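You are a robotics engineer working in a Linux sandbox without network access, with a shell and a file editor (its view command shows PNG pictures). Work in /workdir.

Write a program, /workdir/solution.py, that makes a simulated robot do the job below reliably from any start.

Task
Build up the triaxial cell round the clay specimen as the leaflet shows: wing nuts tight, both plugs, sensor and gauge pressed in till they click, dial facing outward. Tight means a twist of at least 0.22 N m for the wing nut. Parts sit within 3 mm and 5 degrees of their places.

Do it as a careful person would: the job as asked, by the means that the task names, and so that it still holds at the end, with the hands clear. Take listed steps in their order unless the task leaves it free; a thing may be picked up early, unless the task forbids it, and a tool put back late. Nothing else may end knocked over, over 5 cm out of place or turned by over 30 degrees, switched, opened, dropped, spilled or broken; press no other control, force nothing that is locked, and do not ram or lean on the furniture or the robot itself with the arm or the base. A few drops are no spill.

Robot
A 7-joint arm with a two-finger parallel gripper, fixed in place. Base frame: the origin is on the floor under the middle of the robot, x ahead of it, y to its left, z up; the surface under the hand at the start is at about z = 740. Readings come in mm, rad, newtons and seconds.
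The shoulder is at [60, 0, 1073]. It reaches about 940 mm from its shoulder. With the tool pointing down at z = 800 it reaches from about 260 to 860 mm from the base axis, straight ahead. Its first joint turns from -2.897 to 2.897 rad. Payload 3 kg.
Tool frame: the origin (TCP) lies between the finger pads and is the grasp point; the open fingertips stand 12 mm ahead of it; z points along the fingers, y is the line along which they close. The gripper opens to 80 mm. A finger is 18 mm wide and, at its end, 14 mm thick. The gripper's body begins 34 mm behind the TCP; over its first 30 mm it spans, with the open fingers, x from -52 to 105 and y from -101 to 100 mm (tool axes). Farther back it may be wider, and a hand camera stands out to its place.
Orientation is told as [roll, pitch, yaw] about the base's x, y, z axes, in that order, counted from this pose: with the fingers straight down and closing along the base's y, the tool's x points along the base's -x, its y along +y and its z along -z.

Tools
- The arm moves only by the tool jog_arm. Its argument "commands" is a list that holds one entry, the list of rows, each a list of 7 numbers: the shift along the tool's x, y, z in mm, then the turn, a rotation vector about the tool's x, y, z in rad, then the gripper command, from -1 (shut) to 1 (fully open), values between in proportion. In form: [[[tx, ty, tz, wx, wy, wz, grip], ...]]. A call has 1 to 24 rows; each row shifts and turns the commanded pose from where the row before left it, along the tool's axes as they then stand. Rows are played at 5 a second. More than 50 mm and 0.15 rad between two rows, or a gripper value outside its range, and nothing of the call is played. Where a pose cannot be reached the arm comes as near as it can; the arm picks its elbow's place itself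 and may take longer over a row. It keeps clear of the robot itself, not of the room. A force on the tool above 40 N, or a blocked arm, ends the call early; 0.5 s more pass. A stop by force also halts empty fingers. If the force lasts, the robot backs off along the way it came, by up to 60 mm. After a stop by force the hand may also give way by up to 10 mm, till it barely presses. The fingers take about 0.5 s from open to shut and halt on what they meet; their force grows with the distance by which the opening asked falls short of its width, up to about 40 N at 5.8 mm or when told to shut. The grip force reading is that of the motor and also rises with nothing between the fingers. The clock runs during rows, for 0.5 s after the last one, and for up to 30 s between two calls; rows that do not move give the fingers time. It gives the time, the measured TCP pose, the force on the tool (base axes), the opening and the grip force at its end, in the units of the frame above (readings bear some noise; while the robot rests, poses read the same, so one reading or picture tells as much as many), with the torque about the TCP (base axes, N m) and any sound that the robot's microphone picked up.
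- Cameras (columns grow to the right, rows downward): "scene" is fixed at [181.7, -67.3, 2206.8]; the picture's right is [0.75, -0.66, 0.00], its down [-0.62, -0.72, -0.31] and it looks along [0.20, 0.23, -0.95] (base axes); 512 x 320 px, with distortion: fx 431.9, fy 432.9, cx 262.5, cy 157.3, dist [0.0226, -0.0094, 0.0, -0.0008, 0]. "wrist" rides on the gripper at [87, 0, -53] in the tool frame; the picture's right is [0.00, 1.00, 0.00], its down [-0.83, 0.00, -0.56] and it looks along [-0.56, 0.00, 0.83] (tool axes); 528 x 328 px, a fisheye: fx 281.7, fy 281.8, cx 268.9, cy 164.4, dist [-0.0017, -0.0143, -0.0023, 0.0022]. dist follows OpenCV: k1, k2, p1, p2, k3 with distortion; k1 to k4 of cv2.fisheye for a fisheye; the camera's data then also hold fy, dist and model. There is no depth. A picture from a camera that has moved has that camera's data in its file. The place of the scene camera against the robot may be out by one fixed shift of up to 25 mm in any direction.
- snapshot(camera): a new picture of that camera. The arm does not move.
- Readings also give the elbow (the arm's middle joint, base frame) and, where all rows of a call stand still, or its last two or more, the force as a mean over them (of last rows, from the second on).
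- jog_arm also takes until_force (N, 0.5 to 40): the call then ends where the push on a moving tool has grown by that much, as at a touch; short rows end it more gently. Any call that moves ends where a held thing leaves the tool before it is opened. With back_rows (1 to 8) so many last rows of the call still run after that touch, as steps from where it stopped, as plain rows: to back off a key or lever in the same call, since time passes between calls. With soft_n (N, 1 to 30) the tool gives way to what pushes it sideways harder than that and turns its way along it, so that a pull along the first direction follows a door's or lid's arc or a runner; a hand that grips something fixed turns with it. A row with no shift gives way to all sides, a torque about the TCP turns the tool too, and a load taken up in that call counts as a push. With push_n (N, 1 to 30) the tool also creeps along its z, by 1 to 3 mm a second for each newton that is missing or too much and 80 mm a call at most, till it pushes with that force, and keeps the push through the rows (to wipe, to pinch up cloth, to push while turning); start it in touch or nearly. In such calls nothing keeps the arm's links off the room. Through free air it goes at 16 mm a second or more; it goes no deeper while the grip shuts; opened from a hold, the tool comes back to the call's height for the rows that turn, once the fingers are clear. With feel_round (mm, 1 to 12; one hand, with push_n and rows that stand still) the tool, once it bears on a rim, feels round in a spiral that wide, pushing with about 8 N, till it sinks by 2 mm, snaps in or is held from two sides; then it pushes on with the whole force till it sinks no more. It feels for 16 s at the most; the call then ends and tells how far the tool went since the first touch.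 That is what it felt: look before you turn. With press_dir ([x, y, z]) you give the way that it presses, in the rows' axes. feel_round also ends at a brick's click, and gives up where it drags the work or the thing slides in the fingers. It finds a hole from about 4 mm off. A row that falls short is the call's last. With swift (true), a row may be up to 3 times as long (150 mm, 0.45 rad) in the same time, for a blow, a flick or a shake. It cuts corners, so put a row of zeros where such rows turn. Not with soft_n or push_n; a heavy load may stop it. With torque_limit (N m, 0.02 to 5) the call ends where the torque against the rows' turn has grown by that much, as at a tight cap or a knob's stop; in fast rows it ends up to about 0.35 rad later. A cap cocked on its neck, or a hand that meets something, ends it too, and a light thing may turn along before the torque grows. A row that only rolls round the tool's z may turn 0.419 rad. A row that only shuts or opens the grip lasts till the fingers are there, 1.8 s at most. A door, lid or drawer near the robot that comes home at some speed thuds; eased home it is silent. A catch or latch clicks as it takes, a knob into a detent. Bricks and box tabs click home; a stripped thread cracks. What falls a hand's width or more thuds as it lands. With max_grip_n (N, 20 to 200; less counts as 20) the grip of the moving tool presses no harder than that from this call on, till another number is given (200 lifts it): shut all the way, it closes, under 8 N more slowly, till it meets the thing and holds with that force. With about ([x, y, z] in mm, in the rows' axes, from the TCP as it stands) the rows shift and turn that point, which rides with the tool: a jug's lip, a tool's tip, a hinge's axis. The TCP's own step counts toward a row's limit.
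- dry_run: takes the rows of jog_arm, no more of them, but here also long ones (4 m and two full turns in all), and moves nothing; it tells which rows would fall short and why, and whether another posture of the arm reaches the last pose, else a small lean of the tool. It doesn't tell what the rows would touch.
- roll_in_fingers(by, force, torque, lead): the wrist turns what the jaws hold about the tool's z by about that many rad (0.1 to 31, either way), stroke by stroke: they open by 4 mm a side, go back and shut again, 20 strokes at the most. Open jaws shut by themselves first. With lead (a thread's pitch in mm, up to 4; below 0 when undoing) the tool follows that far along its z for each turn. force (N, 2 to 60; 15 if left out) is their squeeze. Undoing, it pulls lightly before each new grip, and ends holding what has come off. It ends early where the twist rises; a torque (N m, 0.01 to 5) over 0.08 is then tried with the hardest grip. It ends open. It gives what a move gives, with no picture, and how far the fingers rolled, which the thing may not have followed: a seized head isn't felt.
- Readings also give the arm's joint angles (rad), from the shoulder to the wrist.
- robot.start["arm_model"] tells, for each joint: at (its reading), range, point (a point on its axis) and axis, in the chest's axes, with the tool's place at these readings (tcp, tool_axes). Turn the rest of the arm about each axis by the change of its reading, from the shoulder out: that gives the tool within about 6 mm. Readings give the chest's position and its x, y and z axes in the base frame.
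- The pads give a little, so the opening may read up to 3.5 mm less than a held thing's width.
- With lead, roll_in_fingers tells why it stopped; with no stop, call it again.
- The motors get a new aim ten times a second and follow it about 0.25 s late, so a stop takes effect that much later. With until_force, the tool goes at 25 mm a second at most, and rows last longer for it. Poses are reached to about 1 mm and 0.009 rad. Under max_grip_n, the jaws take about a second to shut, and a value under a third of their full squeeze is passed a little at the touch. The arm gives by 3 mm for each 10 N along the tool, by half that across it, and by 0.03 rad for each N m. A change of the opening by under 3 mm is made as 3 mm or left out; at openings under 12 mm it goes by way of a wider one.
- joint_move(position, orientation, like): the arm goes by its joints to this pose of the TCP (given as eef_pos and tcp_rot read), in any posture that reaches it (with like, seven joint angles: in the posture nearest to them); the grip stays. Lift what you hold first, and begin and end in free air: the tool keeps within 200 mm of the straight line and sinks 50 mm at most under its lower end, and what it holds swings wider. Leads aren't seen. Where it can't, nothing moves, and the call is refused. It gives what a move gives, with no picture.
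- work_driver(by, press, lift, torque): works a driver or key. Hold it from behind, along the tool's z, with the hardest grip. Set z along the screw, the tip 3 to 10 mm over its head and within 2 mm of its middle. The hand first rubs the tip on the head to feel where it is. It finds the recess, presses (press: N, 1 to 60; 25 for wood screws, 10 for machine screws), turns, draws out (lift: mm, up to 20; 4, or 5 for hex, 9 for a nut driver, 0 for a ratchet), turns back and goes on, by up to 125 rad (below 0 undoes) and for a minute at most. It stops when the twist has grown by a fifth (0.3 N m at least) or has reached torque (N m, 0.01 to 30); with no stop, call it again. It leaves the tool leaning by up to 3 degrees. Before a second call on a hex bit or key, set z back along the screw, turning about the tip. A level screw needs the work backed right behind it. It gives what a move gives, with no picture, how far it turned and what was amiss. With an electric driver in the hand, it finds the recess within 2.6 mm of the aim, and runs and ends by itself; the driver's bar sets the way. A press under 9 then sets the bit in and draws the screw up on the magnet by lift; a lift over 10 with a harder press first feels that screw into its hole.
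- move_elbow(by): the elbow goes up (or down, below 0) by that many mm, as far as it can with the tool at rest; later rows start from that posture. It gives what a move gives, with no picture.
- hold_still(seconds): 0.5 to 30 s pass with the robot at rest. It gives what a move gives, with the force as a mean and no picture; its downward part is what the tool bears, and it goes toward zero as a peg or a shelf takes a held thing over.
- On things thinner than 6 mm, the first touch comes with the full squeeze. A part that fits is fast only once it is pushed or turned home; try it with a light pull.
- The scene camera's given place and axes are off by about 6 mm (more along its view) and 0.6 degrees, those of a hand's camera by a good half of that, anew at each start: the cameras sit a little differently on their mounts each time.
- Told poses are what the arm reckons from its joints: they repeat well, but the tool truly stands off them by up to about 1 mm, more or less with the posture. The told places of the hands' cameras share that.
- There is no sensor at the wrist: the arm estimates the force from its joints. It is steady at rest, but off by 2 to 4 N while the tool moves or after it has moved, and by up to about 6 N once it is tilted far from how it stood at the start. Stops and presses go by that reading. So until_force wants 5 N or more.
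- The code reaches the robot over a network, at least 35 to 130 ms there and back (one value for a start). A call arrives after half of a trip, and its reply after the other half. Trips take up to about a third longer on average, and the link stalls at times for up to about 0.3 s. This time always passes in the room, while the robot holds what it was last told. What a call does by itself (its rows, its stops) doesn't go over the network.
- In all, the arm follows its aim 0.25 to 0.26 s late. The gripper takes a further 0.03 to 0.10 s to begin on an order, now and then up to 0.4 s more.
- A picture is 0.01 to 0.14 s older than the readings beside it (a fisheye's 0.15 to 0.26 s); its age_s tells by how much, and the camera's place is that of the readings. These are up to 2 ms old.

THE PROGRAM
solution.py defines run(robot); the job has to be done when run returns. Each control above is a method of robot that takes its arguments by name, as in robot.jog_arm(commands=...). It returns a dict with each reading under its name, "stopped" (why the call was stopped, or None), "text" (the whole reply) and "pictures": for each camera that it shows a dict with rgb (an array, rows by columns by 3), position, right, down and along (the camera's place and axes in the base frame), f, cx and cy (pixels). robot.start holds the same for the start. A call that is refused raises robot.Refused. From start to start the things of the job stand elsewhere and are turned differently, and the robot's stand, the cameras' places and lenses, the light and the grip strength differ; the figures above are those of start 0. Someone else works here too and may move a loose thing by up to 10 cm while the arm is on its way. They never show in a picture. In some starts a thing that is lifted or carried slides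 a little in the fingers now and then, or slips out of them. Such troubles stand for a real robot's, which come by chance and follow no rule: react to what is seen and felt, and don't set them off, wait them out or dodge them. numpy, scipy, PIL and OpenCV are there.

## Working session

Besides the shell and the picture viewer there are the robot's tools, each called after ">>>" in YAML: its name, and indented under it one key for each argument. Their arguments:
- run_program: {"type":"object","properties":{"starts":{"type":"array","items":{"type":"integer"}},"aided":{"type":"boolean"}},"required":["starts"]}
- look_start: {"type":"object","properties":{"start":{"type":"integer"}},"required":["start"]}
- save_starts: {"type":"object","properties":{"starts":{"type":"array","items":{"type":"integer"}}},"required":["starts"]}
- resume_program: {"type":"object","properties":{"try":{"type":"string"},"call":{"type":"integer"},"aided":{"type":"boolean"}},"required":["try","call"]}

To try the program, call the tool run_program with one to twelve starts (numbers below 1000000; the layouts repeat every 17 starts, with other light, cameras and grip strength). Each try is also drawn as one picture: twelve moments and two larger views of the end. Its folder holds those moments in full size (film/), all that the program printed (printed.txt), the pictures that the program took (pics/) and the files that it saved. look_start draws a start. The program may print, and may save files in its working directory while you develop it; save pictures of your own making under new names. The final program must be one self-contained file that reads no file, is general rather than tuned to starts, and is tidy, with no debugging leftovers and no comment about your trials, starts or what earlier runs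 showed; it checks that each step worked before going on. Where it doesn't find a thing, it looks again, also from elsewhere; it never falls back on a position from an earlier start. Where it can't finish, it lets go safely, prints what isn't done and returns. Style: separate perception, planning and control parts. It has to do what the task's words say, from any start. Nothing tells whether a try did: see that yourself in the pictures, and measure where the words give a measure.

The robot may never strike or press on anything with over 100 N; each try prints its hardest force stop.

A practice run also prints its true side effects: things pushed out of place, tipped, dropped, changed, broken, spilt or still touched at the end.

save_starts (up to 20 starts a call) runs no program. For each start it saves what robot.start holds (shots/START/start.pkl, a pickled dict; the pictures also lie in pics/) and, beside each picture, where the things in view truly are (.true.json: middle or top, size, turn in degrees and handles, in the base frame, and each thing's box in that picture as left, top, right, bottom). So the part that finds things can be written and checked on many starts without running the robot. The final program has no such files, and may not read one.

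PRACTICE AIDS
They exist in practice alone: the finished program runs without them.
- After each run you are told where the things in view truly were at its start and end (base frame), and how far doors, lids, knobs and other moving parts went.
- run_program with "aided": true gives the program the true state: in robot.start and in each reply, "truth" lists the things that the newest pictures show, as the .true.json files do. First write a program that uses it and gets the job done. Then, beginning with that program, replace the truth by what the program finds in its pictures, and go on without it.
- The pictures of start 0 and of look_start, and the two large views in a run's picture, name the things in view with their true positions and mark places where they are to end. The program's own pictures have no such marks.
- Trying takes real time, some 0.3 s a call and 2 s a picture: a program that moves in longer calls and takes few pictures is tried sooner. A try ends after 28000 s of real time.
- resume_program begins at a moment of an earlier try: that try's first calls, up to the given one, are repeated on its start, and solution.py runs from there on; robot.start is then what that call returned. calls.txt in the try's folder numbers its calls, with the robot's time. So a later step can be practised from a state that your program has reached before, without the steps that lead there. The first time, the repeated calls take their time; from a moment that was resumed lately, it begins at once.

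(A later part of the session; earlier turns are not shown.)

```bash
cd /workdir; cp -r src src_ctx8; cat src/s00* src/s10* src/s20* src/s25*
```

```text
"""Builds up a triaxial cell round a clay specimen, as its leaflet shows."""

import contextlib
import functools
import itertools
import math

import cv2
import numpy as np
from scipy.spatial import ConvexHull, KDTree
from scipy.spatial.transform import Rotation


# ============================================================================
# Geometry: frames and simple solids (mm, rad)
# ============================================================================

X_AXIS, Y_AXIS, UP = np.eye(3)


def unit(v):
    v = np.asarray(v, float)
    return v / (np.linalg.norm(v, axis=-1, keepdims=True) + 1e-12)


def wrap(angle, period=2 * math.pi):
    return (angle + period / 2) % period - period / 2


def frame(place=(0, 0, 0), axes=None):
    T = np.eye(4)
    T[:3, 3] = place
    if axes is not None:
        T[:3, :3] = axes
    return T


def shift(x=0.0, y=0.0, z=0.0):
    return frame((x, y, z))


def turn(vector):
    return frame(axes=cv2.Rodrigues(np.asarray(vector, float))[0])


def turn_x(angle):
    return turn((angle, 0, 0))


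def turn_y(angle):
    return turn((0, angle, 0))


def turn_z(angle):
    return turn((0, 0, angle))


def inverse(T):
    return frame(-T[:3, :3].T @ T[:3, 3], T[:3, :3].T)


def apply(T, points):
    return np.asarray(points, float) @ T[:3, :3].T + T[:3, 3]


def turn_vector(R):
    return Rotation.from_matrix(R[:3, :3]).as_rotvec()


def angle_between(a, b):
    return math.acos(float(np.clip(unit(a) @ unit(b), -1, 1)))


def heading(vector):
    return math.atan2(vector[1], vector[0])


def nudged(T, twist):
    """T shifted by twist[:3] and turned about its own origin by twist[3:], in base axes."""
    return frame(T[:3, 3] + twist[:3], turn(twist[3:])[:3, :3] @ T[:3, :3])


def raised(T, height):
    return shift(z=height) @ T


def between(A, B, share):
    """The pose that lies this share of the straight way from A to B."""
    rotation = turn_vector(A[:3, :3].T @ B[:3, :3])
    axes = Rotation.from_matrix(A[:3, :3]) * Rotation.from_rotvec(share * rotation)
    return frame(A[:3, 3] + share * (B[:3, 3] - A[:3, 3]), axes.as_matrix())


def gap(A, B):
    """Distance and angle between two poses."""
    return (float(np.linalg.norm(A[:3, 3] - B[:3, 3])),
            float(np.linalg.norm(turn_vector(A[:3, :3].T @ B[:3, :3]))))


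def circle(count):
    angles = (np.arange(count) + 0.5) * 2 * math.pi / count
    return np.c_[np.cos(angles), np.sin(angles), np.zeros(count)]


def disk(radius):
    size = int(radius + 0.5)
    return (np.hypot(*np.mgrid[-size:size + 1, -size:size + 1]) <= radius + 0.3).astype(np.uint8)


def midpoints(a, b, spacing):
    count = max(1, round(np.linalg.norm(np.subtract(b, a)) / spacing))
    return np.add(a, np.outer((np.arange(count) + 0.5) / count, np.subtract(b, a)))


def slab_span(offset, slope, low, high):
    """Range of t in which low <= offset + t * slope <= high."""
    slope = np.where(np.abs(slope) < 1e-9, 1e-9, slope)
    first, second = (low - offset) / slope, (high - offset) / slope
    return np.minimum(first, second), np.maximum(first, second)


def round_span(origins, rays, radius):
    """Range of t in which |origin + t * ray| <= radius."""
    a = (rays * rays).sum(-1) + 1e-12
    b = (origins * rays).sum(-1)
    disc = b * b - a * ((origins * origins).sum(-1) - radius ** 2)
    root = np.sqrt(np.maximum(disc, 0))
    return np.where(disc > 0, (-b - root) / a, np.inf), (-b + root) / a


class Rod:
    """A solid cylinder along the z of its frame."""

    def __init__(self, radius, low, high, at=None, paint=None):
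        self.radius, self.low, self.high, self.paint = radius, low, high, paint
        self.at = np.eye(4) if at is None else at
        self.into = inverse(self.at)

    def distance(self, points):
        p = apply(self.into, points)
        side = np.hypot(p[..., 0], p[..., 1]) - self.radius
        ends = np.maximum(self.low - p[..., 2], p[..., 2] - self.high)
        return np.hypot(np.maximum(side, 0), np.maximum(ends, 0)) + np.minimum(np.maximum(side, ends), 0)

    def span(self, origins, rays, inset):
        o, d = apply(self.into, origins), rays @ self.at[:3, :3]
        near, far = round_span(o[..., :2], d[..., :2], self.radius - inset)
        enter, leave = slab_span(o[..., 2], d[..., 2], self.low + inset, self.high - inset)
        return np.maximum(near, enter), np.minimum(far, leave)

    def skin(self, spacing):
        levels = np.linspace(self.low, self.high, 2 + int((self.high - self.low) / spacing))
        rings = [(self.radius, z) for z in levels]
        rings += [(r, z) for r in np.arange(self.radius - spacing, 0, -spacing) for z in (self.low, self.high)]
        return apply(self.at, np.vstack([r * circle(6 + int(6.3 * r / spacing)) + z * UP for r, z in rings]))


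class Prism:
    """A convex polygon (counter-clockwise) drawn out along the z of its frame."""

    def __init__(self, corners, low, high, at=None, paint=None):
        self.corners = np.c_[np.asarray(corners, float), np.zeros(len(corners))]
        self.low, self.high, self.paint = low, high, paint
        self.at = np.eye(4) if at is None else at
        self.into = inverse(self.at)
        self.sides = unit(np.cross(np.roll(self.corners, -1, 0) - self.corners, UP))
        self.normals = np.vstack([self.sides, UP, -UP])
        self.offsets = np.r_[(self.sides * self.corners).sum(1), high, -low]

    def distance(self, points):
        return (apply(self.into, points) @ self.normals.T - self.offsets).max(-1)

    def span(self, origins, rays, inset):
        room = self.offsets - inset - apply(self.into, origins) @ self.normals.T
        slope = rays @ self.at[:3, :3] @ self.normals.T
        t = room / np.where(np.abs(slope) < 1e-9, 1e-9, slope)
        return np.where(slope < -1e-9, t, -np.inf).max(-1), np.where(slope >= -1e-9, t, np.inf).min(-1)

    def skin(self, spacing):
        rim = np.vstack([self.corners] + [midpoints(a, b, spacing) for a, b
                                          in zip(self.corners, np.roll(self.corners, -1, 0))])
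        levels = np.linspace(self.low, self.high, 2 + int((self.high - self.low) / spacing))
        low, high = self.corners.min(0), self.corners.max(0)
        grid = np.mgrid[low[0]:high[0]:spacing, low[1]:high[1]:spacing, 0:1].reshape(3, -1).T
        lid = grid[(grid @ self.sides.T <= self.offsets[:-2]).all(1)]
        return apply(self.at, np.vstack([lid + self.low * UP, lid + self.high * UP] + [rim + z * UP for z in levels]))

    def creases(self, spacing):
        rows = []
        for k, (a, b) in enumerate(zip(self.corners, np.roll(self.corners, -1, 0))):
            for z, cap in ((self.low, -UP), (self.high, UP)):
                rows += [(p + z * UP, unit(b - a), self.sides[k], cap, RIDGE) for p in midpoints(a, b, spacing)]
            kind = RIDGE if self.sides[k] @ self.sides[k - 1] < 0.7 else SMOOTH
            rows += [(p, UP, self.sides[k], self.sides[k - 1], kind)
                     for p in midpoints(a + self.low * UP, a + self.high * UP, spacing)]
        return rows

    def spots(self, spacing):
        """Points on the faces, away from their edges, with the faces' normals."""
        low, high = self.corners.min(0), self.corners.max(0)
        grid = np.mgrid[low[0]:high[0]:spacing, low[1]:high[1]:spacing, 0:1].reshape(3, -1).T
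        lid = grid[(grid @ self.sides.T <= self.offsets[:-2] - 1.5).all(1)]
        return [(p + z * UP, normal) for p in lid for z, normal in ((self.low, -UP), (self.high, UP))]

    def solids(self):
        return [self]

    def horizon(self, eye, spacing):
        return []


def block(x, y, z, at=None, paint=None):
    """A box from three (low, high) pairs."""
    return Prism([(x[0], y[0]), (x[1], y[0]), (x[1], y[1]), (x[0], y[1])], z[0], z[1], at, paint)


RIDGE, GROOVE, SMOOTH = range(3)


class Turned:
    """A body of revolution from its (radius, z) profile, with the material on the left."""

    def __init__(self, profile, at=None, paint=None, solid=True):
        self.profile, self.paint, self.solid = np.asarray(profile, float), paint, solid
        self.at = np.eye(4) if at is None else at
        steps = unit(np.diff(self.profile, axis=0))
        self.normals = np.c_[steps[:, 1], -steps[:, 0]]

    def creases(self, spacing):
        rows = []
        for (radius, z), before, after in zip(self.profile[1:-1], self.normals[:-1], self.normals[1:]):
            kind = RIDGE if before[0] * after[1] - before[1] * after[0] >= 0 else GROOVE
            for out in circle(max(12, round(2 * math.pi * radius / spacing))):
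                rows.append((radius * out + z * UP, np.cross(UP, out), before[0] * out + before[1] * UP,
                             after[0] * out + after[1] * UP, kind))
        return rows

    def spots(self, spacing):
        return [(radius * out + z * UP, normal[0] * out + normal[1] * UP)
                for a, b, normal in zip(self.profile, self.profile[1:], self.normals) if np.linalg.norm(b - a) > 3
                for radius, z in midpoints(a, b, spacing) for out in circle(2 + int(6.3 * radius / spacing))]

    def barrels(self):
        return [(a[0], a[1], b[1]) for a, b in zip(self.profile, self.profile[1:]) if a[0] == b[0] and b[1] > a[1]]

    def solids(self):
        return [Rod(r, low, high, self.at, self.paint) for r, low, high in self.barrels()] if self.solid else []

    def horizon(self, eye, spacing):
        """The lines along which the sight grazes the barrels: (points, direction) in this body's frame."""
        lines, away = [], max(math.hypot(eye[0], eye[1]), 1e-6)
        for radius, low, high in self.barrels():
            if away > radius and high - low > 2.5:
                for side in (-1, 1):
                    angle = heading(eye) + side * math.acos(radius / away)
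                    foot = radius * np.array([math.cos(angle), math.sin(angle), 0])
                    points = midpoints(foot + low * UP, foot + high * UP, spacing)
                    lines.append((points, np.tile(UP, (len(points), 1))))
        return lines


class Ball:
    """A sphere round the origin of its frame."""

    def __init__(self, radius, paint=None):
        self.radius, self.paint, self.at = radius, paint, np.eye(4)

    def distance(self, points):
        return np.linalg.norm(points, axis=-1) - self.radius

    def span(self, origins, rays, inset):
        return round_span(origins, rays, self.radius - inset)

    def skin(self, spacing):
        return np.vstack([self.radius * (math.cos(a) * circle(16) + math.sin(a) * UP) for a in np.linspace(-1.5, 1.5, 9)])

    def creases(self, spacing):
        return []

    def spots(self, spacing):
        return [(point, unit(point)) for point in self.skin(spacing) if point[2] > 0.75 * self.radius]

    def solids(self):
        return [self]

    def horizon(self, eye, spacing):
        """A polished ball vanishes where it mirrors the bench. What shows is the line where it mirrors the horizon."""
        normals = unit(unit(eye) + circle(24))
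        return [(self.radius * normals, unit(np.roll(normals, -1, 0) - np.roll(normals, 1, 0)))]


class Mark(Turned):
    """A circle on a face that looks along z: a hole's rim or a painted spot."""

    def __init__(self, radius, z, at=None, paint=None):
        super().__init__([(radius + 0.01, z), (radius, z), (0, z)], at, paint, solid=False)
        self.bulk = Rod(radius + 1, z - 0.5, z + 0.5, at)


class Shape:
    """A rigid thing made of pieces. It tells which edges show from a place and how far points are from it."""

    def __init__(self, pieces, spacing=2.0, hull=None):
        self.pieces, self.spacing = pieces, spacing
        self.solids = [solid for piece in pieces for solid in piece.solids()]
        self.hull = hull or self.solids
        marks = [piece for piece in pieces if isinstance(piece, Mark)]
        rows = [(apply(piece.at, p), *(np.array([t, a, b]) @ piece.at[:3, :3].T), kind)
                for piece in pieces for p, t, a, b, kind in piece.creases(spacing)]
        self.creases = [np.array(column) for column in zip(*rows)]
        rows = [(apply(piece.at, p), piece.at[:3, :3] @ normal, piece.paint)
                for piece in pieces if piece.paint for p, normal in piece.spots(1.5 * spacing)
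                if not any(mark is not piece and mark.bulk.distance(apply(piece.at, p)) < 0 for mark in marks)]
        self.spots = [np.array(column) for column in zip(*rows)]
        self.skin = np.vstack([solid.skin(min(3.0, 1.3 * spacing)) for solid in self.hull])
        self.lumps = [solid.skin(2 * spacing) for solid in self.hull]
        self.middle = (self.skin.min(0) + self.skin.max(0)) / 2
        self.size = float(np.linalg.norm(self.skin - self.middle, axis=1).max())

    def distance(self, points):
        return np.min([solid.distance(points) for solid in self.hull], axis=0)

    def hides(self, points, eye, inset=0.35):
        hidden = np.zeros(len(points), bool)
        for solid in self.solids:
            enter, leave = solid.span(points, eye - points, inset)
            hidden |= (enter < leave) & (leave > 0) & (enter < 1)
        return hidden

    def outline(self, eye):
        """Points on the edges that show from the eye, and the edges' directions, in the shape's frame."""
        points, tangents = [], []
        if self.creases:
            p, t, first, second, kind = self.creases
            facing = (((eye - p) * first).sum(1) > 0).astype(int) + (((eye - p) * second).sum(1) > 0)
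            shows = np.choose(kind, [facing > 0, facing == 2, facing == 1])
            points.append(p[shows])
            tangents.append(t[shows])
        for piece in self.pieces:
            for p, t in piece.horizon(apply(inverse(piece.at), eye), self.spacing):
                points.append(apply(piece.at, p))
                tangents.append(t @ piece.at[:3, :3].T)
        points, tangents = np.vstack(points), np.vstack(tangents)
        shows = ~self.hides(points, eye)
        return points[shows], tangents[shows]

    def coat(self, eye):
        """Painted points that face the eye, and their paints."""
        points, normals, paints = self.spots
        shows = ((unit(eye - points) * normals).sum(1) > 0.45) & ~self.hides(points, eye)
        return points[shows], paints[shows]
# ============================================================================
# The kit: shapes and sizes. A part's z is up when it is fitted, and 0 is its foot.
# ============================================================================

TABLE_Z = 740.0
PLATE_TOP, BOSS_TOP, PEDESTAL_TOP, ROD_TOP, PORT_TOP = 22.0, 34.0, 50.0, 193.0, 38.0
ROD_PLACES = [(x * 53.03, y * 53.03) for x, y in ((1, 1), (-1, -1), (-1, 1), (1, -1))]
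PORT_PLACES = {"red plug": (55.0, -116.0), "gauge": (0.0, -116.0), "sensor": (-55.0, -116.0)}
HEAD_UNDER, HEAD_TOP, BUSH_TOP, VENT_PLACE = 6.0, 18.0, 46.0, (0.0, -37.0)
RING_THICK, DISC_THICK, WALL_HEIGHT = 5.0, 7.0, 145.0
RACK_TOP, RAIL_TOP = 24.0, 17.0
RACK_HOLES = [(-105.0, 6.4), (-55.0, 3.5), (-5.0, 4.5), (55.0, 4.5), (115.0, 4.5)]
ON_ITS_BACK = turn_x(math.pi / 2)
ACROSS = frame(axes=np.array([[0.0, 0.0, 1.0], [1.0, 0.0, 0.0], [0.0, 1.0, 0.0]]))


def drum(radius, low, high, paint, at=None):
    return Turned([(0, low), (radius, low), (radius, high), (0, high)], at, paint)


def knob(radius, low, high, bevel, paint, at=None):
    return Turned([(0, low), (radius, low), (radius, high - bevel), (radius - bevel, high), (0, high)], at, paint)


def tube(inner, outer, height, paint):
    return Turned([(inner, 0), (outer, 0), (outer, height), (inner, height), (inner, 0), (outer, 0)], None, paint, False)


class Pipe(Rod):
    """The bulk of a tube, for keeping clear of it."""

    def __init__(self, inner, outer, height):
        super().__init__(outer, 0, height)
        self.inner = inner

    def distance(self, points):
        return np.maximum(super().distance(points), self.inner - np.hypot(points[..., 0], points[..., 1]))

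    def skin(self, spacing):
        levels = np.linspace(0, self.high, 2 + int(self.high / 12))
        radii = np.linspace(self.inner, self.radius, 2 + int((self.radius - self.inner) / spacing))
        return np.vstack([r * circle(int(6.3 * r / spacing)) + z * UP for r in radii for z in levels])


def base_shape():
    pieces = [Turned([(88, 0), (88, PLATE_TOP - 2), (86, PLATE_TOP), (45, PLATE_TOP), (45, BOSS_TOP - 3), (42, BOSS_TOP),
                      (19, BOSS_TOP), (19, PEDESTAL_TOP - 1), (18, PEDESTAL_TOP), (0, PEDESTAL_TOP)], paint="grey"),
              block((-77.2, 77.2), (-140, -92.5), (0, 22.5), paint="grey")]
    pieces += [Turned([(3.9, PLATE_TOP), (3.9, ROD_TOP - 0.5), (0, ROD_TOP - 0.5)], shift(*place))
               for place in ROD_PLACES]
    for place, paint in zip(PORT_PLACES.values(), ("red", "black", "blue")):
        at = shift(*place)
        pieces += [Turned([(8.9, 22.5), (8.9, PORT_TOP - 0.3), (0, PORT_TOP - 0.3)], at, "brass"),
                   Mark(3.8, PORT_TOP - 0.3, at), Mark(15.85, 22.5, at, paint)]
    steps = [Rod(86, 0, PLATE_TOP), Rod(42, 0, BOSS_TOP), Rod(18, 0, PEDESTAL_TOP)]
    return Shape(pieces, 3.0, hull=steps + [solid for piece in pieces for solid in piece.solids()])


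def head_shape():
    corners = [(x * 54 + 11.8 * math.cos(a), y * 54 + 11.8 * math.sin(a))
               for k, (x, y) in enumerate(((1, 1), (-1, 1), (-1, -1), (1, -1)))
               for a in np.linspace(0, math.pi / 2, 6) + k * math.pi / 2]
    plate = Prism(corners, HEAD_UNDER, HEAD_TOP, paint="blue")
    bush = Turned([(17, HEAD_TOP), (16, HEAD_TOP), (16, BUSH_TOP), (0, BUSH_TOP)], paint="brass")
    holes = [Mark(4.3, HEAD_TOP, shift(*place)) for place in ROD_PLACES]
    holes += [Mark(5.8, BUSH_TOP), Mark(2.95, HEAD_TOP, shift(*VENT_PLACE))]
    return Shape([plate, bush] + holes, 2.5, hull=[plate, Rod(46, 0, HEAD_UNDER)] + bush.solids())


def nut_shape():
    wing = [(8, 1.8), (9.9, 1.8), (22.8, 12.4), (22.5, 21.2), (19.8, 23.8), (12.9, 22.9), (8.1, 12)]
    wings = [Prism(wing, -2.1, 2.1, turn_z(a) @ ON_ITS_BACK, "grey") for a in (0, math.pi)]
    return Shape([drum(9.5, 0, 12, "grey"), Mark(4.5, 12), Mark(4.5, 0, turn_x(math.pi))] + wings, 1.5)


def hexagon(radius, low, high, paint):
    return Prism([(radius * math.cos(k * math.pi / 3), radius * math.sin(k * math.pi / 3)) for k in range(6)],
                 low, high, paint=paint)


def gauge_shape():
    """The dial looks along -y."""
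    case = Turned([(0, -11), (23, -11), (24.9, -9), (24.9, 9), (23, 11), (0, 11)], shift(z=53.6) @ ON_ITS_BACK, "black")
    stem, neck = drum(3.75, 0, 11, "brass"), hexagon(7.6, 11, 30, "brass")
    return Shape([stem, neck, case, Mark(21, 11, case.at, "white")], 1.5, hull=stem.solids() + [neck, Rod(25, -11, 11, case.at)])


def rack_shape():
    return Shape([block((-134.9, 134.9), (-25.9, 25.9), (0, RACK_TOP), paint="wood")]
                 + [Mark(radius, RACK_TOP, shift(x)) for x, radius in RACK_HOLES], 2.5)


def tray_shape():
    rails = [block((x - 3.9, x + 3.9), (-60, 60), (7.6, RAIL_TOP), paint="wood") for x in (25, 85)]
    return Shape([block((-119.9, 119.9), (-61.9, 61.9), (0, 7.6), paint="wood")] + rails, 3.0)


def leaflet_shape():
    """A card that stands like a tent and faces -y; the origin is the middle of its front foot."""
    sheet = block((-210, 210), (0, 297), (-2, 0), shift(z=3.6) @ turn_x(math.radians(60.3)), "white")
    return Shape([sheet], 6.0, hull=[Prism([(0, 0), (300, 0), (148, 263), (-1, 4)], -210, 210, ACROSS)])


SHAPES = {
    "base": base_shape(),
    "ring": Shape([tube(46.1, 56.9, RING_THICK, "red")], 3.0, hull=[Pipe(46, 57, RING_THICK)]),
    "disc": Shape([drum(19, 0, DISC_THICK, "white")]),
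    "specimen": Shape([drum(18.9, 0, 75.8, "wood")]),
    "cap": Shape([drum(18.9, 0, 20, "brass"), Mark(6.9, 20)]),
    "ball": Shape([Ball(7.0, "steel")]),
    "wall": Shape([tube(46.9, 52, WALL_HEIGHT, "glass")], 3.0, hull=[Pipe(47, 52, WALL_HEIGHT)]),
    "head": head_shape(),
    "nut": nut_shape(),
    "ram": Shape([drum(5.6, 0, 61, None), knob(11, 61, 76, 1.6, "grey")], 1.5),
    "vent plug": Shape([drum(2.5, 0, 8, "brass"), knob(7.95, 8, 26, 1.5, "yellow")], 1.2),
    "red plug": Shape([drum(3.75, 0, 11, "brass"), knob(9.5, 11, 37, 2, "red")], 1.5),
    "sensor": Shape([drum(3.75, 0, 11, "brass"), drum(7, 11, 20, None), knob(10.9, 20, 63.5, 2, "blue")], 1.5),
    "gauge": gauge_shape(),
    "holder": Shape([drum(15.6, 0, 12, "black"), drum(8.9, 12, 16, "black"), Mark(4.4, 16)]),
    "rack": rack_shape(),
    "tray": tray_shape(),
    "leaflet": leaflet_shape(),
}


class Thing:
    """One thing on the bench: its believed pose, how well it showed, and the tool poses that failed on it."""

    def __init__(self, kind, pose):
        self.kind, self.shape, self.pose = kind, SHAPES[kind], pose
        self.merit, self.fitted, self.racked, self.shunned = 0.0, False, False, []

    @property
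    def middle(self):
        return apply(self.pose, self.shape.middle)

    @property
    def upright(self):
        return self.pose[2, 2] > 0.9

    @property
    def leaning(self):
        """Whether it lies propped on something or rolled onto one side."""
        return self.kind in ("nut", "gauge") and not self.upright and abs(self.pose[2, 1]) < 0.997
# ============================================================================
# The hand: its poses and its bulk, in the tool's frame
# ============================================================================

FINGERS_DOWN = frame(axes=np.diag([-1.0, 1.0, -1.0]))
TIP_AHEAD = 12.2
ALONGSIDE = frame(axes=np.array([[0.0, 1.0, 0.0], [0.0, 0.0, 1.0], [1.0, 0.0, 0.0]]))
FINGER_SOLIDS = [block((-9, 9), (0, 14.3), (-6.3, TIP_AHEAD)),
                 Prism([(7.5, -6), (17.5, -22), (25.5, -22), (14.5, -6)], -10.5, 10.5, ACROSS),
                 block((-10.5, 10.5), (17, 26), (-35, -22))]
FINGER_OUTLINE = [block((-9, 9), (0, 14.3), (-6.3, 9.4))] + FINGER_SOLIDS[1:]
HAND_SOLIDS = [Prism([(-34, -21), (-34, 21), (-95, 32), (-135, 32), (-135, -32), (-95, -32)], -104, 104, ALONGSIDE),
               block((-53, -25), (-18, 18), (-97, -56)),
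               Prism([(-61, 91), (-82, 107), (-118, 30), (-106, 30)], -15, 15, ALONGSIDE),
               Prism([(-50, 97), (-76, 114), (-97, 91), (-97, 70), (-63, 72)], -16, 16, ALONGSIDE),
               block((-37, 37), (-91, 0), (-162, -116)),
               Rod(46, -297, -116)]
WRIST_SOLIDS = [Rod(48, -125, 62, ON_ITS_BACK), block((-88, 0), (-46, 46), (-46, 54))]
FOREARM_SOLIDS = [block((-46, 46), (20, 120), (-260, 0)), Rod(68, -420, -200)]


def tool_pose(place, yaw, lean=0.0, roll=0.0):
    """Fingers down, the camera on the side away from the heading yaw; lean tips the fingers toward that heading."""
    return frame(place) @ turn_z(yaw) @ turn_x(roll) @ turn_y(-lean) @ FINGERS_DOWN


def pose_of(reading):
    return frame(reading["eef_pos"], Rotation.from_euler("xyz", reading["tcp_rot"]).as_matrix()) @ FINGERS_DOWN


def orientation_of(pose):
    return Rotation.from_matrix((pose @ FINGERS_DOWN)[:3, :3]).as_euler("xyz")


def cloud(solids, spacing):
    return np.vstack([solid.skin(spacing) for solid in solids])


def finger_points(opening):
    one = FINGER_POINTS + (0, opening / 2, 0)
    return np.vstack([one, one * (1, -1, 1)])


FINGER_POINTS, HAND_POINTS = cloud(FINGER_SOLIDS, 4.5), cloud(HAND_SOLIDS, 12.0)
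FOREARM_POINTS, WRIST_POINTS = cloud(FOREARM_SOLIDS, 28.0), cloud(WRIST_SOLIDS, 20.0)
```

```bash
cd /workdir; cat src/s30* src/s32*
```

```text
# ============================================================================
# Perception, 1: the wrist camera and its pictures
# ============================================================================

class Camera:
    """The wrist camera: its fisheye lens, its seat on the hand and the colour that it gives to grey."""

    def __init__(self, shot, tool):
        self.focal, self.centre = np.array([shot["f"], shot["fy"]]), np.array([shot["cx"], shot["cy"]])
        self.bend, self.size = np.r_[np.array(shot["dist"])[::-1], 1.0], np.array(shot["rgb"].shape[1::-1])
        axes = Rotation.from_matrix(np.c_[shot["right"], shot["down"], shot["along"]]).as_matrix()
        self.told = self.mount = inverse(tool) @ frame(shot["position"], axes)
        self.grey = np.median(shot["rgb"].reshape(-1, 3), axis=0).astype(np.float32)

    def pixels(self, points):
        """Where points, given in the camera's frame, show."""
        off_axis = np.hypot(points[..., 0], points[..., 1]) + 1e-9
        angle = np.arctan2(off_axis, points[..., 2])
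        scale = angle * np.polyval(self.bend, np.minimum(angle, 1.3) ** 2) / off_axis
        return points[..., :2] * scale[..., None] * self.focal + self.centre

    def rays(self, pixels):
        flat = (np.asarray(pixels, float) - self.centre) / self.focal
        bent = np.linalg.norm(flat, axis=-1, keepdims=True) + 1e-12
        angle = bent
        for _ in range(6):
            angle = bent / np.polyval(self.bend, angle ** 2)
        return np.concatenate([flat / bent * np.sin(angle), np.cos(angle)], -1)

    def tints(self, tones, standout):
        """Red, green and blue as logarithms against the bench's grey, and how much the place stands out."""
        return np.concatenate([np.log(np.maximum(np.exp(tones) - 17, 1) / (self.grey + 8)), standout[..., None] / np.float32(255)], -1)

    def hand_mask(self, opening):
        """Which pixels look past the hand."""
        mask = np.zeros(self.size[::-1], np.uint8)
        cv2.circle(mask, tuple(map(int, self.centre)), int(1.03 * self.focal[0]), 1, -1)
        for solid in FINGER_OUTLINE:
            for side in (1, -1):
                points = (solid.skin(4.0) + (0, opening / 2, 0)) * (1, side, 1)
                pixels = self.pixels(apply(inverse(self.mount), points))
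                cv2.fillConvexPoly(mask, cv2.convexHull(np.rint(pixels).astype(np.int32)), 0)
        return cv2.erode(mask, np.ones((7, 7), np.uint8), borderValue=0)


def sample(image, pixels, method=cv2.INTER_LINEAR):
    """The image's values at pixels given as an array of any shape."""
    flat = np.asarray(pixels, np.float32).reshape(-1, 2)
    padded = np.zeros((len(flat) // 512 + 1, 512, 2), np.float32)
    padded.reshape(-1, 2)[:len(flat)] = flat
    values = cv2.remap(image, padded, None, method, borderMode=cv2.BORDER_CONSTANT)
    return values.reshape((-1,) + image.shape[2:])[:len(flat)].reshape(np.shape(pixels)[:-1] + image.shape[2:])


def edge_field(tones, floor):
    """Edges as vectors of their doubled direction, about 1 long where they stand well over the floor."""
    dx, dy = (cv2.Sobel(tones, cv2.CV_32F, *order, scale=1 / 8) for order in ((1, 0), (0, 1)))
    xx, yy, xy = (cv2.transform(product, np.full((1, 3), 1 / 3)) for product in (dx * dx, dy * dy, dx * dy))
    return cv2.merge([(xx - yy) / (xx + yy + floor ** 2), 2 * xy / (xx + yy + floor ** 2)])


def doubled(normals):
    return np.stack([normals[..., 0] ** 2 - normals[..., 1] ** 2, 2 * normals[..., 0] * normals[..., 1]], -1)


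# For each paint: log(red / green) and log(blue / green), how far they stray, and its lightness against the bench.
PAINTS = {"red": (0.97, -0.17, 0.2, -3, 3), "blue": (-0.35, 0.5, 0.15, -3, 3), "yellow": (0.19, -1.25, 0.2, -3, 3),
          "brass": (0.21, -0.66, 0.1, -3, 3), "wood": (0.33, -0.38, 0.09, -3, 3), "grey": (0.0, 0.0, 0.09, -3, 3),
          "white": (0.04, -0.09, 0.1, 0.2, 3), "black": (0.0, 0.0, 0.15, -3, -0.3), "glass": (-0.07, 0.01, 0.03, -3, 3),
          "steel": (0.0, 0.0, 0.1, -3, 3)}


def likeness(tints, paint):
    """From 0 to 1, how much these tints look like the paint, which may be thinned with grey at its edges."""
    red, blue, stray, darkest, lightest = PAINTS[paint]
    light = tints[..., 1]
    a, b = tints[..., 0] - light, tints[..., 2] - light
    strength = np.clip((a * red + b * blue) / (red ** 2 + blue ** 2 + 1e-9), 0.7, 1.1)
    hue = np.exp(-((a - strength * red) ** 2 + (b - strength * blue) ** 2) / (2 * stray ** 2))
    shade = np.clip(0.5 + np.minimum(light - darkest, lightest - light) / 0.25, 0, 1)
    return hue * shade * (tints[..., 3] if paint == "steel" else 1)


class Picture:
    """One picture of the wrist camera, with the pose that the tool had and the thing that it held."""

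    def __init__(self, camera, rgb, tool, opening, load=None):
        self.camera, self.tool, self.opening, self.load = camera, tool, opening, load
        self.rgb = rgb
        self.tones = np.log(cv2.GaussianBlur(rgb.astype(np.float32), (0, 0), 0.7) + 25)
        self.floor = 0.012 + 3 * float(np.median(np.abs(np.diff(self.tones[::4], axis=1))))
        contrast = self.tones[..., 1] - np.log(cv2.medianBlur(np.ascontiguousarray(rgb[..., 1]), 71) + 25.0)
        self.standout = (255 * np.clip(np.maximum(contrast - 0.02, -contrast - 0.25) / 0.12, 0, 1)).astype(np.uint8)

    def free(self):
        return self.camera.hand_mask(self.opening)

    @property
    def pose(self):
        return self.tool @ self.camera.mount

    @property
    def eye(self):
        return self.pose[:3, 3]

    def project(self, points):
        return self.camera.pixels(apply(inverse(self.pose), points))

    def shows(self, pixels):
        return sample(self.free, pixels, cv2.INTER_NEAREST) > 0

    def tints_at(self, pixels):
        return self.camera.tints(sample(self.tones, pixels), sample(self.standout, pixels))

    def grain(self, point):
        """How many millimetres a pixel spans at the point."""
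        return float(np.linalg.norm(self.eye - point) / self.camera.focal[0])

    @functools.lru_cache(maxsize=28)
    def edges(self, width=0.0):
        """The edges, spread over so many pixels."""
        if not width:
            return edge_field(self.tones, self.floor)
        return cv2.GaussianBlur(self.edges() * self.free[..., None], (0, 0), width)

    def slopes(self, points):
        """How the pixels of the points move as the points move along x, y and z."""
        pixels = self.project(points[:, None] + 0.05 * np.eye(4, 3))
        return np.swapaxes(pixels[:, :3] - pixels[:, 3:], 1, 2) / 0.05

    def edge_offsets(self, pixels, normals, reach):
        """How far along each normal the likeliest edge lies, and how clear it is."""
        steps = np.arange(-reach - 1, reach + 1.01, 0.5)
        line = pixels[:, None] + normals[:, None] * steps[:, None]
        along = normals[:, None, ::-1] * (-1, 1)
        profile = sum(sample(self.tones, line + side * along, cv2.INTER_CUBIC) for side in (-1, 0, 1)) / 3
        slope = np.sqrt(((profile[:, 2:] - profile[:, :-2]) ** 2).mean(2))
        before, middle, after, steps = slope[:, :-2], slope[:, 1:-1], slope[:, 2:], steps[2:-2]
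        merit = np.sqrt(middle) * (middle >= np.maximum(before, after)) * np.exp(-(steps / reach) ** 2)
        best = np.arange(len(pixels)), merit.argmax(1)
        a, b, c = before[best], middle[best], after[best]
        offsets = steps[best[1]] + 0.25 * np.clip((a - c) / (a - 2 * b + c - 1e-9), -1, 1)
        return offsets, (merit[best] > 0) * b ** 2 / (b ** 2 + self.floor ** 2)
# ============================================================================
# Perception, 2: fitting shapes to the edges in pictures
# ============================================================================

# How far a thing may lie from where it was thought to be: along x, y and z in mm, then about them in rad.
ON_A_LEVEL = np.array([30.0, 30.0, 1e-3, 1e-5, 1e-5, 1.0])
ANYHOW = np.array([30.0, 30.0, 2.0, 0.3, 0.3, 1.0])
BETWEEN_THE_PADS = np.array([1.0, 0.3, 1.0, 0.005, 0.1, 0.005])


class Outline:
    """The edges of a thing, as far as they should show in a picture."""

    def __init__(self, picture, thing, others=()):
        self.picture = picture
        points, tangents = thing.shape.outline(apply(inverse(thing.pose), picture.eye))
        points, tangents = apply(thing.pose, points), tangents @ thing.pose[:3, :3].T
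        pixels = picture.project(points)
        shows = picture.shows(pixels) & ~hidden(points, picture, thing, others)
        self.share = float(shows.mean()) if len(shows) else 0.0
        self.measure(points[shows], tangents[shows])

    def measure(self, points, tangents):
        self.points, self.pixels = points, self.picture.project(points)
        self.flow = self.picture.slopes(points)
        self.normals = unit(np.einsum("nij,nj->ni", self.flow, tangents))[:, ::-1] * (-1, 1)
        self.slopes = np.einsum("ni,nij->nj", self.normals, self.flow)

    def agreement(self, pixels=None):
        """For each point, up to 1 where the picture has an edge that runs the same way."""
        return (sample(self.picture.edges(), self.pixels if pixels is None else pixels) * doubled(self.normals)).sum(-1)

    def runs(self):
        """The root of the agreement on each short run of the outline, which may lie a little off as a whole."""
        if not len(self.points):
            return np.zeros(0)
        slack = min(1.3, 0.6 / self.picture.grain(self.points[0])) * np.vstack([np.zeros(3), circle(8)])[:, None, :2]
        firsts = np.arange(0, len(self.points), 8)
        runs = np.add.reduceat(self.agreement(self.pixels + slack), firsts, axis=1) / 8
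        runs = np.sign(runs) * np.sqrt(np.abs(runs))
        return runs[runs.sum(1).argmax()]

    def comb(self, shifts, blur):
        """The summed agreement for each of many small shifts of the thing, with the edges blurred by so many mm."""
        if not len(self.points):
            return np.zeros(len(shifts))
        every = slice(None, None, 1 + len(self.points) // 150)
        edges = self.picture.edges(max(1, round(2 * blur / self.picture.grain(self.points.mean(0)))) / 2)
        pixels = self.pixels[every] + np.einsum("nij,mj->mni", self.flow[every], shifts)
        return (sample(edges, pixels) * doubled(self.normals[every])).sum(-1).mean(1) * len(self.points)

    def leverage(self, pivot):
        """How far each point moves across its edge, in pixels, for a shift of the thing and a turn about the pivot."""
        return np.c_[self.slopes, np.cross(self.points - pivot, self.slopes)]


class FingerOutline(Outline):
    """The edges of the two fingers."""

    LINES = [((8.8, 9.3, 7), (8.8, 9.3, -4)), ((8.8, 14.25, 7), (8.8, 14.25, -4)), ((8.8, 2, 9.4), (8.8, 13.2, 9.4)),
             ((9.55, 16.2, -8), (9.55, 23.4, -19)), ((9.55, 8.5, -8), (9.55, 15.6, -19)), ((6, 7.9, -6.2), (-6, 7.9, -6.2))]

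    def __init__(self, picture):
        self.picture = picture
        rows = [((p + (0, picture.opening / 2, 0)) * side, unit(np.subtract(b, a)) * side)
                for side in ((1, 1, 1), (1, -1, 1)) for a, b in self.LINES for p in midpoints(a, b, 1.1)]
        points, tangents = map(np.array, zip(*rows))
        self.measure(apply(picture.tool, points), tangents @ picture.tool[:3, :3].T)


def hidden(points, picture, thing, others):
    """Which points of the thing lie behind one of the others, or behind what the hand holds."""
    eye = picture.eye
    behind, sight = np.zeros(len(points), bool), thing.middle - eye
    for other in [*others, picture.load or thing]:
        nearest = eye + sight * np.clip((other.middle - eye) @ sight / (sight @ sight), 0, 1)
        if other is not thing and np.linalg.norm(other.middle - nearest) < other.shape.size + thing.shape.size:
            into = inverse(other.pose)
            behind |= other.shape.hides(apply(into, points), apply(into, eye))
    return behind


def robust_step(rows, offsets, weights, reach, stiffness, pull):
    """The change that best explains the offsets, when stray ones count little and a prior pulls on it."""
    change = np.zeros(len(pull))
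    for _ in range(4):
        trust = 2.5 * weights / (1 + ((offsets - rows @ change) / max(0.5, reach / 3)) ** 2) ** 2
        change = np.linalg.solve(rows.T @ (rows * trust[:, None]) + stiffness, rows.T @ (trust * offsets) + stiffness @ pull)
    return change


def twist_between(A, B):
    return np.r_[B[:3, 3] - A[:3, 3], turn_vector(B[:3, :3] @ A[:3, :3].T)]


def settle(thing, pictures, others=(), spread=ON_A_LEVEL, axes=np.eye(3), reaches=(4, 3, 2, 1.5, 1.5)):
    """Moves the thing till its outline lies on the edges in the pictures."""
    into = np.kron(np.eye(2), axes.T) / spread[:, None]
    centred = frame(thing.shape.middle)
    first = thing.pose @ centred
    for reach in reaches:
        outlines = [o for o in (Outline(picture, thing, others) for picture in pictures) if len(o.points)]
        if not outlines:
            break
        offsets, weights = np.hstack([o.picture.edge_offsets(o.pixels, o.normals, reach) for o in outlines])
        rows, now = np.vstack([o.leverage(thing.middle) for o in outlines]), thing.pose @ centred
        change = robust_step(rows, offsets, weights, reach, into.T @ into, twist_between(now, first))
        thing.pose = nudged(now, change) @ inverse(centred)
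    return thing


def comb(thing, pictures, others, turns, span, step, keep=1):
    """Tries the thing at all shifts within the span and at all these turns. Gives the best few, as new things."""
    steps = np.arange(-round(span / step), round(span / step) + 1) * step
    shifts = np.array([(x, y, 0) for x in steps for y in steps])
    trials, merits = [], []
    for angle in turns:
        trial = Thing(thing.kind, frame(thing.middle) @ turn_z(angle) @ frame(-thing.middle) @ thing.pose)
        outlines = [Outline(picture, trial, [other for other in others if other is not thing]) for picture in pictures]
        weights = [1 / picture.grain(thing.middle) for picture in pictures]
        merit = np.dot(weights, [outline.comb(shifts, 0.7 * step) for outline in outlines])
        merit /= 20 + np.dot(weights, [len(outline.points) for outline in outlines])
        trial.pose = frame(shifts[merit.argmax()]) @ trial.pose
        trials.append(trial)
        merits.append(merit.max())
    merits = np.array(merits)
    peaks = np.flatnonzero(merits >= np.maximum(np.roll(merits, 1), np.roll(merits, -1)))
    return [trials[k] for k in peaks[np.argsort(-merits[peaks])][:keep]]


def coat_in(picture, thing, others):
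    """The tints that the picture has where the thing's painted spots should show, and these spots' paints."""
    points, paints = thing.shape.coat(apply(inverse(thing.pose), picture.eye))
    points = apply(thing.pose, points)
    pixels = picture.project(points)
    shows = picture.shows(pixels) & ~hidden(points, picture, thing, others)
    return picture.tints_at(pixels[shows]), paints[shows]


class Evidence:
    """How well pictures bear out a thing's edges and its paints, each from 0 to 1, and how much of it they show.

    Faint edges all round count for more than one strong edge.
    """

    def __init__(self, thing, pictures, others=()):
        outlines = [Outline(picture, thing, others) for picture in pictures]
        self.seen, self.edges, self.paint = sum(outline.share for outline in outlines), 0.0, 0.0
        if self.seen > 0.1:
            runs = [outline.runs() for outline in outlines]
            weights = np.repeat([1 / picture.grain(thing.middle) for picture in pictures], list(map(len, runs)))
            self.edges = max(0.0, float(np.average(np.concatenate(runs), weights=weights))) ** 2
            tints, paints = map(np.concatenate, zip(*(coat_in(picture, thing, others) for picture in pictures)))
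            weights = {paint: (paints == paint).sum() ** 0.25 for paint in set(paints)}
            self.paint = sum(weight * float(likeness(tints[paints == paint], paint).mean())
                             for paint, weight in weights.items()) / (1e-6 + sum(weights.values()))

    @property
    def merit(self):
        return self.edges * (0.4 + 0.6 * self.paint) * min(1.0, self.seen / 1.5)


def tilted(thing, pictures, others):
    """The thing as it would be if it leaned on something, where the pictures clearly bear that out; else the thing."""
    best, merit = thing, 1.15 * Evidence(thing, pictures, others).merit
    others = [other for other in others if other is not thing]
    for roll in (-0.35, 0.0, 0.35):
        pose = thing.pose @ turn_z(roll)
        trial = Thing(thing.kind, raised(pose, TABLE_Z - apply(pose, thing.shape.skin)[:, 2].min()))
        trial = comb(trial, pictures[:3], others, (-0.25, 0.0, 0.25), 6, 1.5)[0]
        evidence = Evidence(settle(trial, pictures, others, ANYHOW, reaches=(4, 4, 3, 3, 2, 1.5)), pictures, others)
        lowest = apply(trial.pose, trial.shape.skin)[:, 2].min() - TABLE_Z
        if evidence.merit > merit and abs(lowest) < 2.5 and angle_between(trial.pose[2, :3], thing.pose[2, :3]) > 0.1:
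            best, merit = trial, evidence.merit
    return best


def fit_load(picture):
    """How the held part lies. It is taken to have slid or turned between the pads only where that clearly shows."""
    expected, tool, picture.load = picture.load, picture.tool, None
    shifts = np.mgrid[-10:10.1:1, 0:1, -8:14.1:1].reshape(3, -1).T @ tool[:3, :3].T
    combed = []
    for angle in np.linspace(-0.63, 0.63, 19):
        pose = tool @ turn_y(angle) @ inverse(tool) @ expected.pose
        outline = Outline(picture, Thing(expected.kind, pose))
        merits = outline.comb(shifts, 0.7) / (20 + len(outline.points))
        combed.append((merits.max(), frame(shifts[merits.argmax()]) @ pose))
    trials = [expected.pose] + [pose for _, pose in sorted(combed, key=lambda pair: -pair[0])[:5]]
    trials = [settle(Thing(expected.kind, pose), [picture], (), BETWEEN_THE_PADS, tool[:3, :3]) for pose in trials]
    for trial, favour in zip(trials, [1.3] + [1] * 5):
        trial.merit = favour * 1.5 * Evidence(trial, [picture]).merit
    best = max(trials, key=lambda trial: trial.merit)
    moved = np.linalg.norm(np.subtract(*(picture.project(apply(t.pose, best.shape.skin)) for t in (best, expected))), axis=1)
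    picture.load = best if best.merit > 0.25 and np.percentile(moved, 80) > 3.5 and best.kind != "ball" else expected
    return picture.load


def best_views(thing, pictures, count=4):
    """The pictures that show the thing largest and most from above."""
    def worth(picture):
        sight = picture.eye - thing.middle
        corners = apply(thing.pose, thing.shape.skin[::len(thing.shape.skin) // 12])
        return picture.shows(picture.project(corners)).mean() * sight[2] / (sight @ sight)
    return [picture for picture in sorted(pictures, key=worth)[:-count - 1:-1] if worth(picture) > 0]


def align_fingers(camera, pictures):
    """A first correction of the camera's seat: the shift that lays the fingers' outlines on their edges."""
    shifts = np.mgrid[-12:12.1:0.75, -12:12.1:0.75, -14:14.1:2].reshape(3, -1).T
    merit = -0.001 * (shifts ** 2).sum(1)
    for picture in pictures:
        outline = FingerOutline(picture)
        seen = camera.pixels(apply(inverse(picture.pose), outline.points) - shifts[:, None])
        merit += outline.agreement(seen).mean(1)
    camera.mount = camera.mount @ frame(shifts[merit.argmax()])


def calibrate(camera, finger_pictures, sightings, things, reaches=(4, 3, 2, 1.5, 1.5)):
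    """Finds the camera's seat on the hand, together with the places of things seen in several pictures."""
    spread = np.r_[[4.0] * 3, [0.01] * 3, np.tile(ON_A_LEVEL, len(sightings))]
    for reach in reaches:
        seen = [(FingerOutline(picture), None) for picture in finger_pictures]
        seen += [(Outline(picture, thing, things), k) for k, (thing, views) in enumerate(sightings) for picture in views]
        blocks, found = [], []
        for outline, k in seen:
            rows, pose = np.zeros((len(outline.points), len(spread))), outline.picture.pose
            rows[:, :6] = -outline.leverage(pose[:3, 3]) @ np.kron(np.eye(2), pose[:3, :3])
            if k is not None:
                rows[:, 6 * k + 6:6 * k + 12] = outline.leverage(sightings[k][0].pose[:3, 3])
            blocks.append(rows)
            found.append(outline.picture.edge_offsets(outline.pixels, outline.normals, reach))
        pull = np.r_[twist_between(np.eye(4), inverse(camera.mount) @ camera.told), np.zeros(len(spread) - 6)]
        change = robust_step(np.vstack(blocks), *np.hstack(found), reach, np.diag(spread ** -2.0), pull).reshape(-1, 6)
        camera.mount = camera.mount @ nudged(np.eye(4), change[0])
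        for (thing, _), twist in zip(sightings, change[1:]):
            thing.pose = nudged(thing.pose, twist)
```

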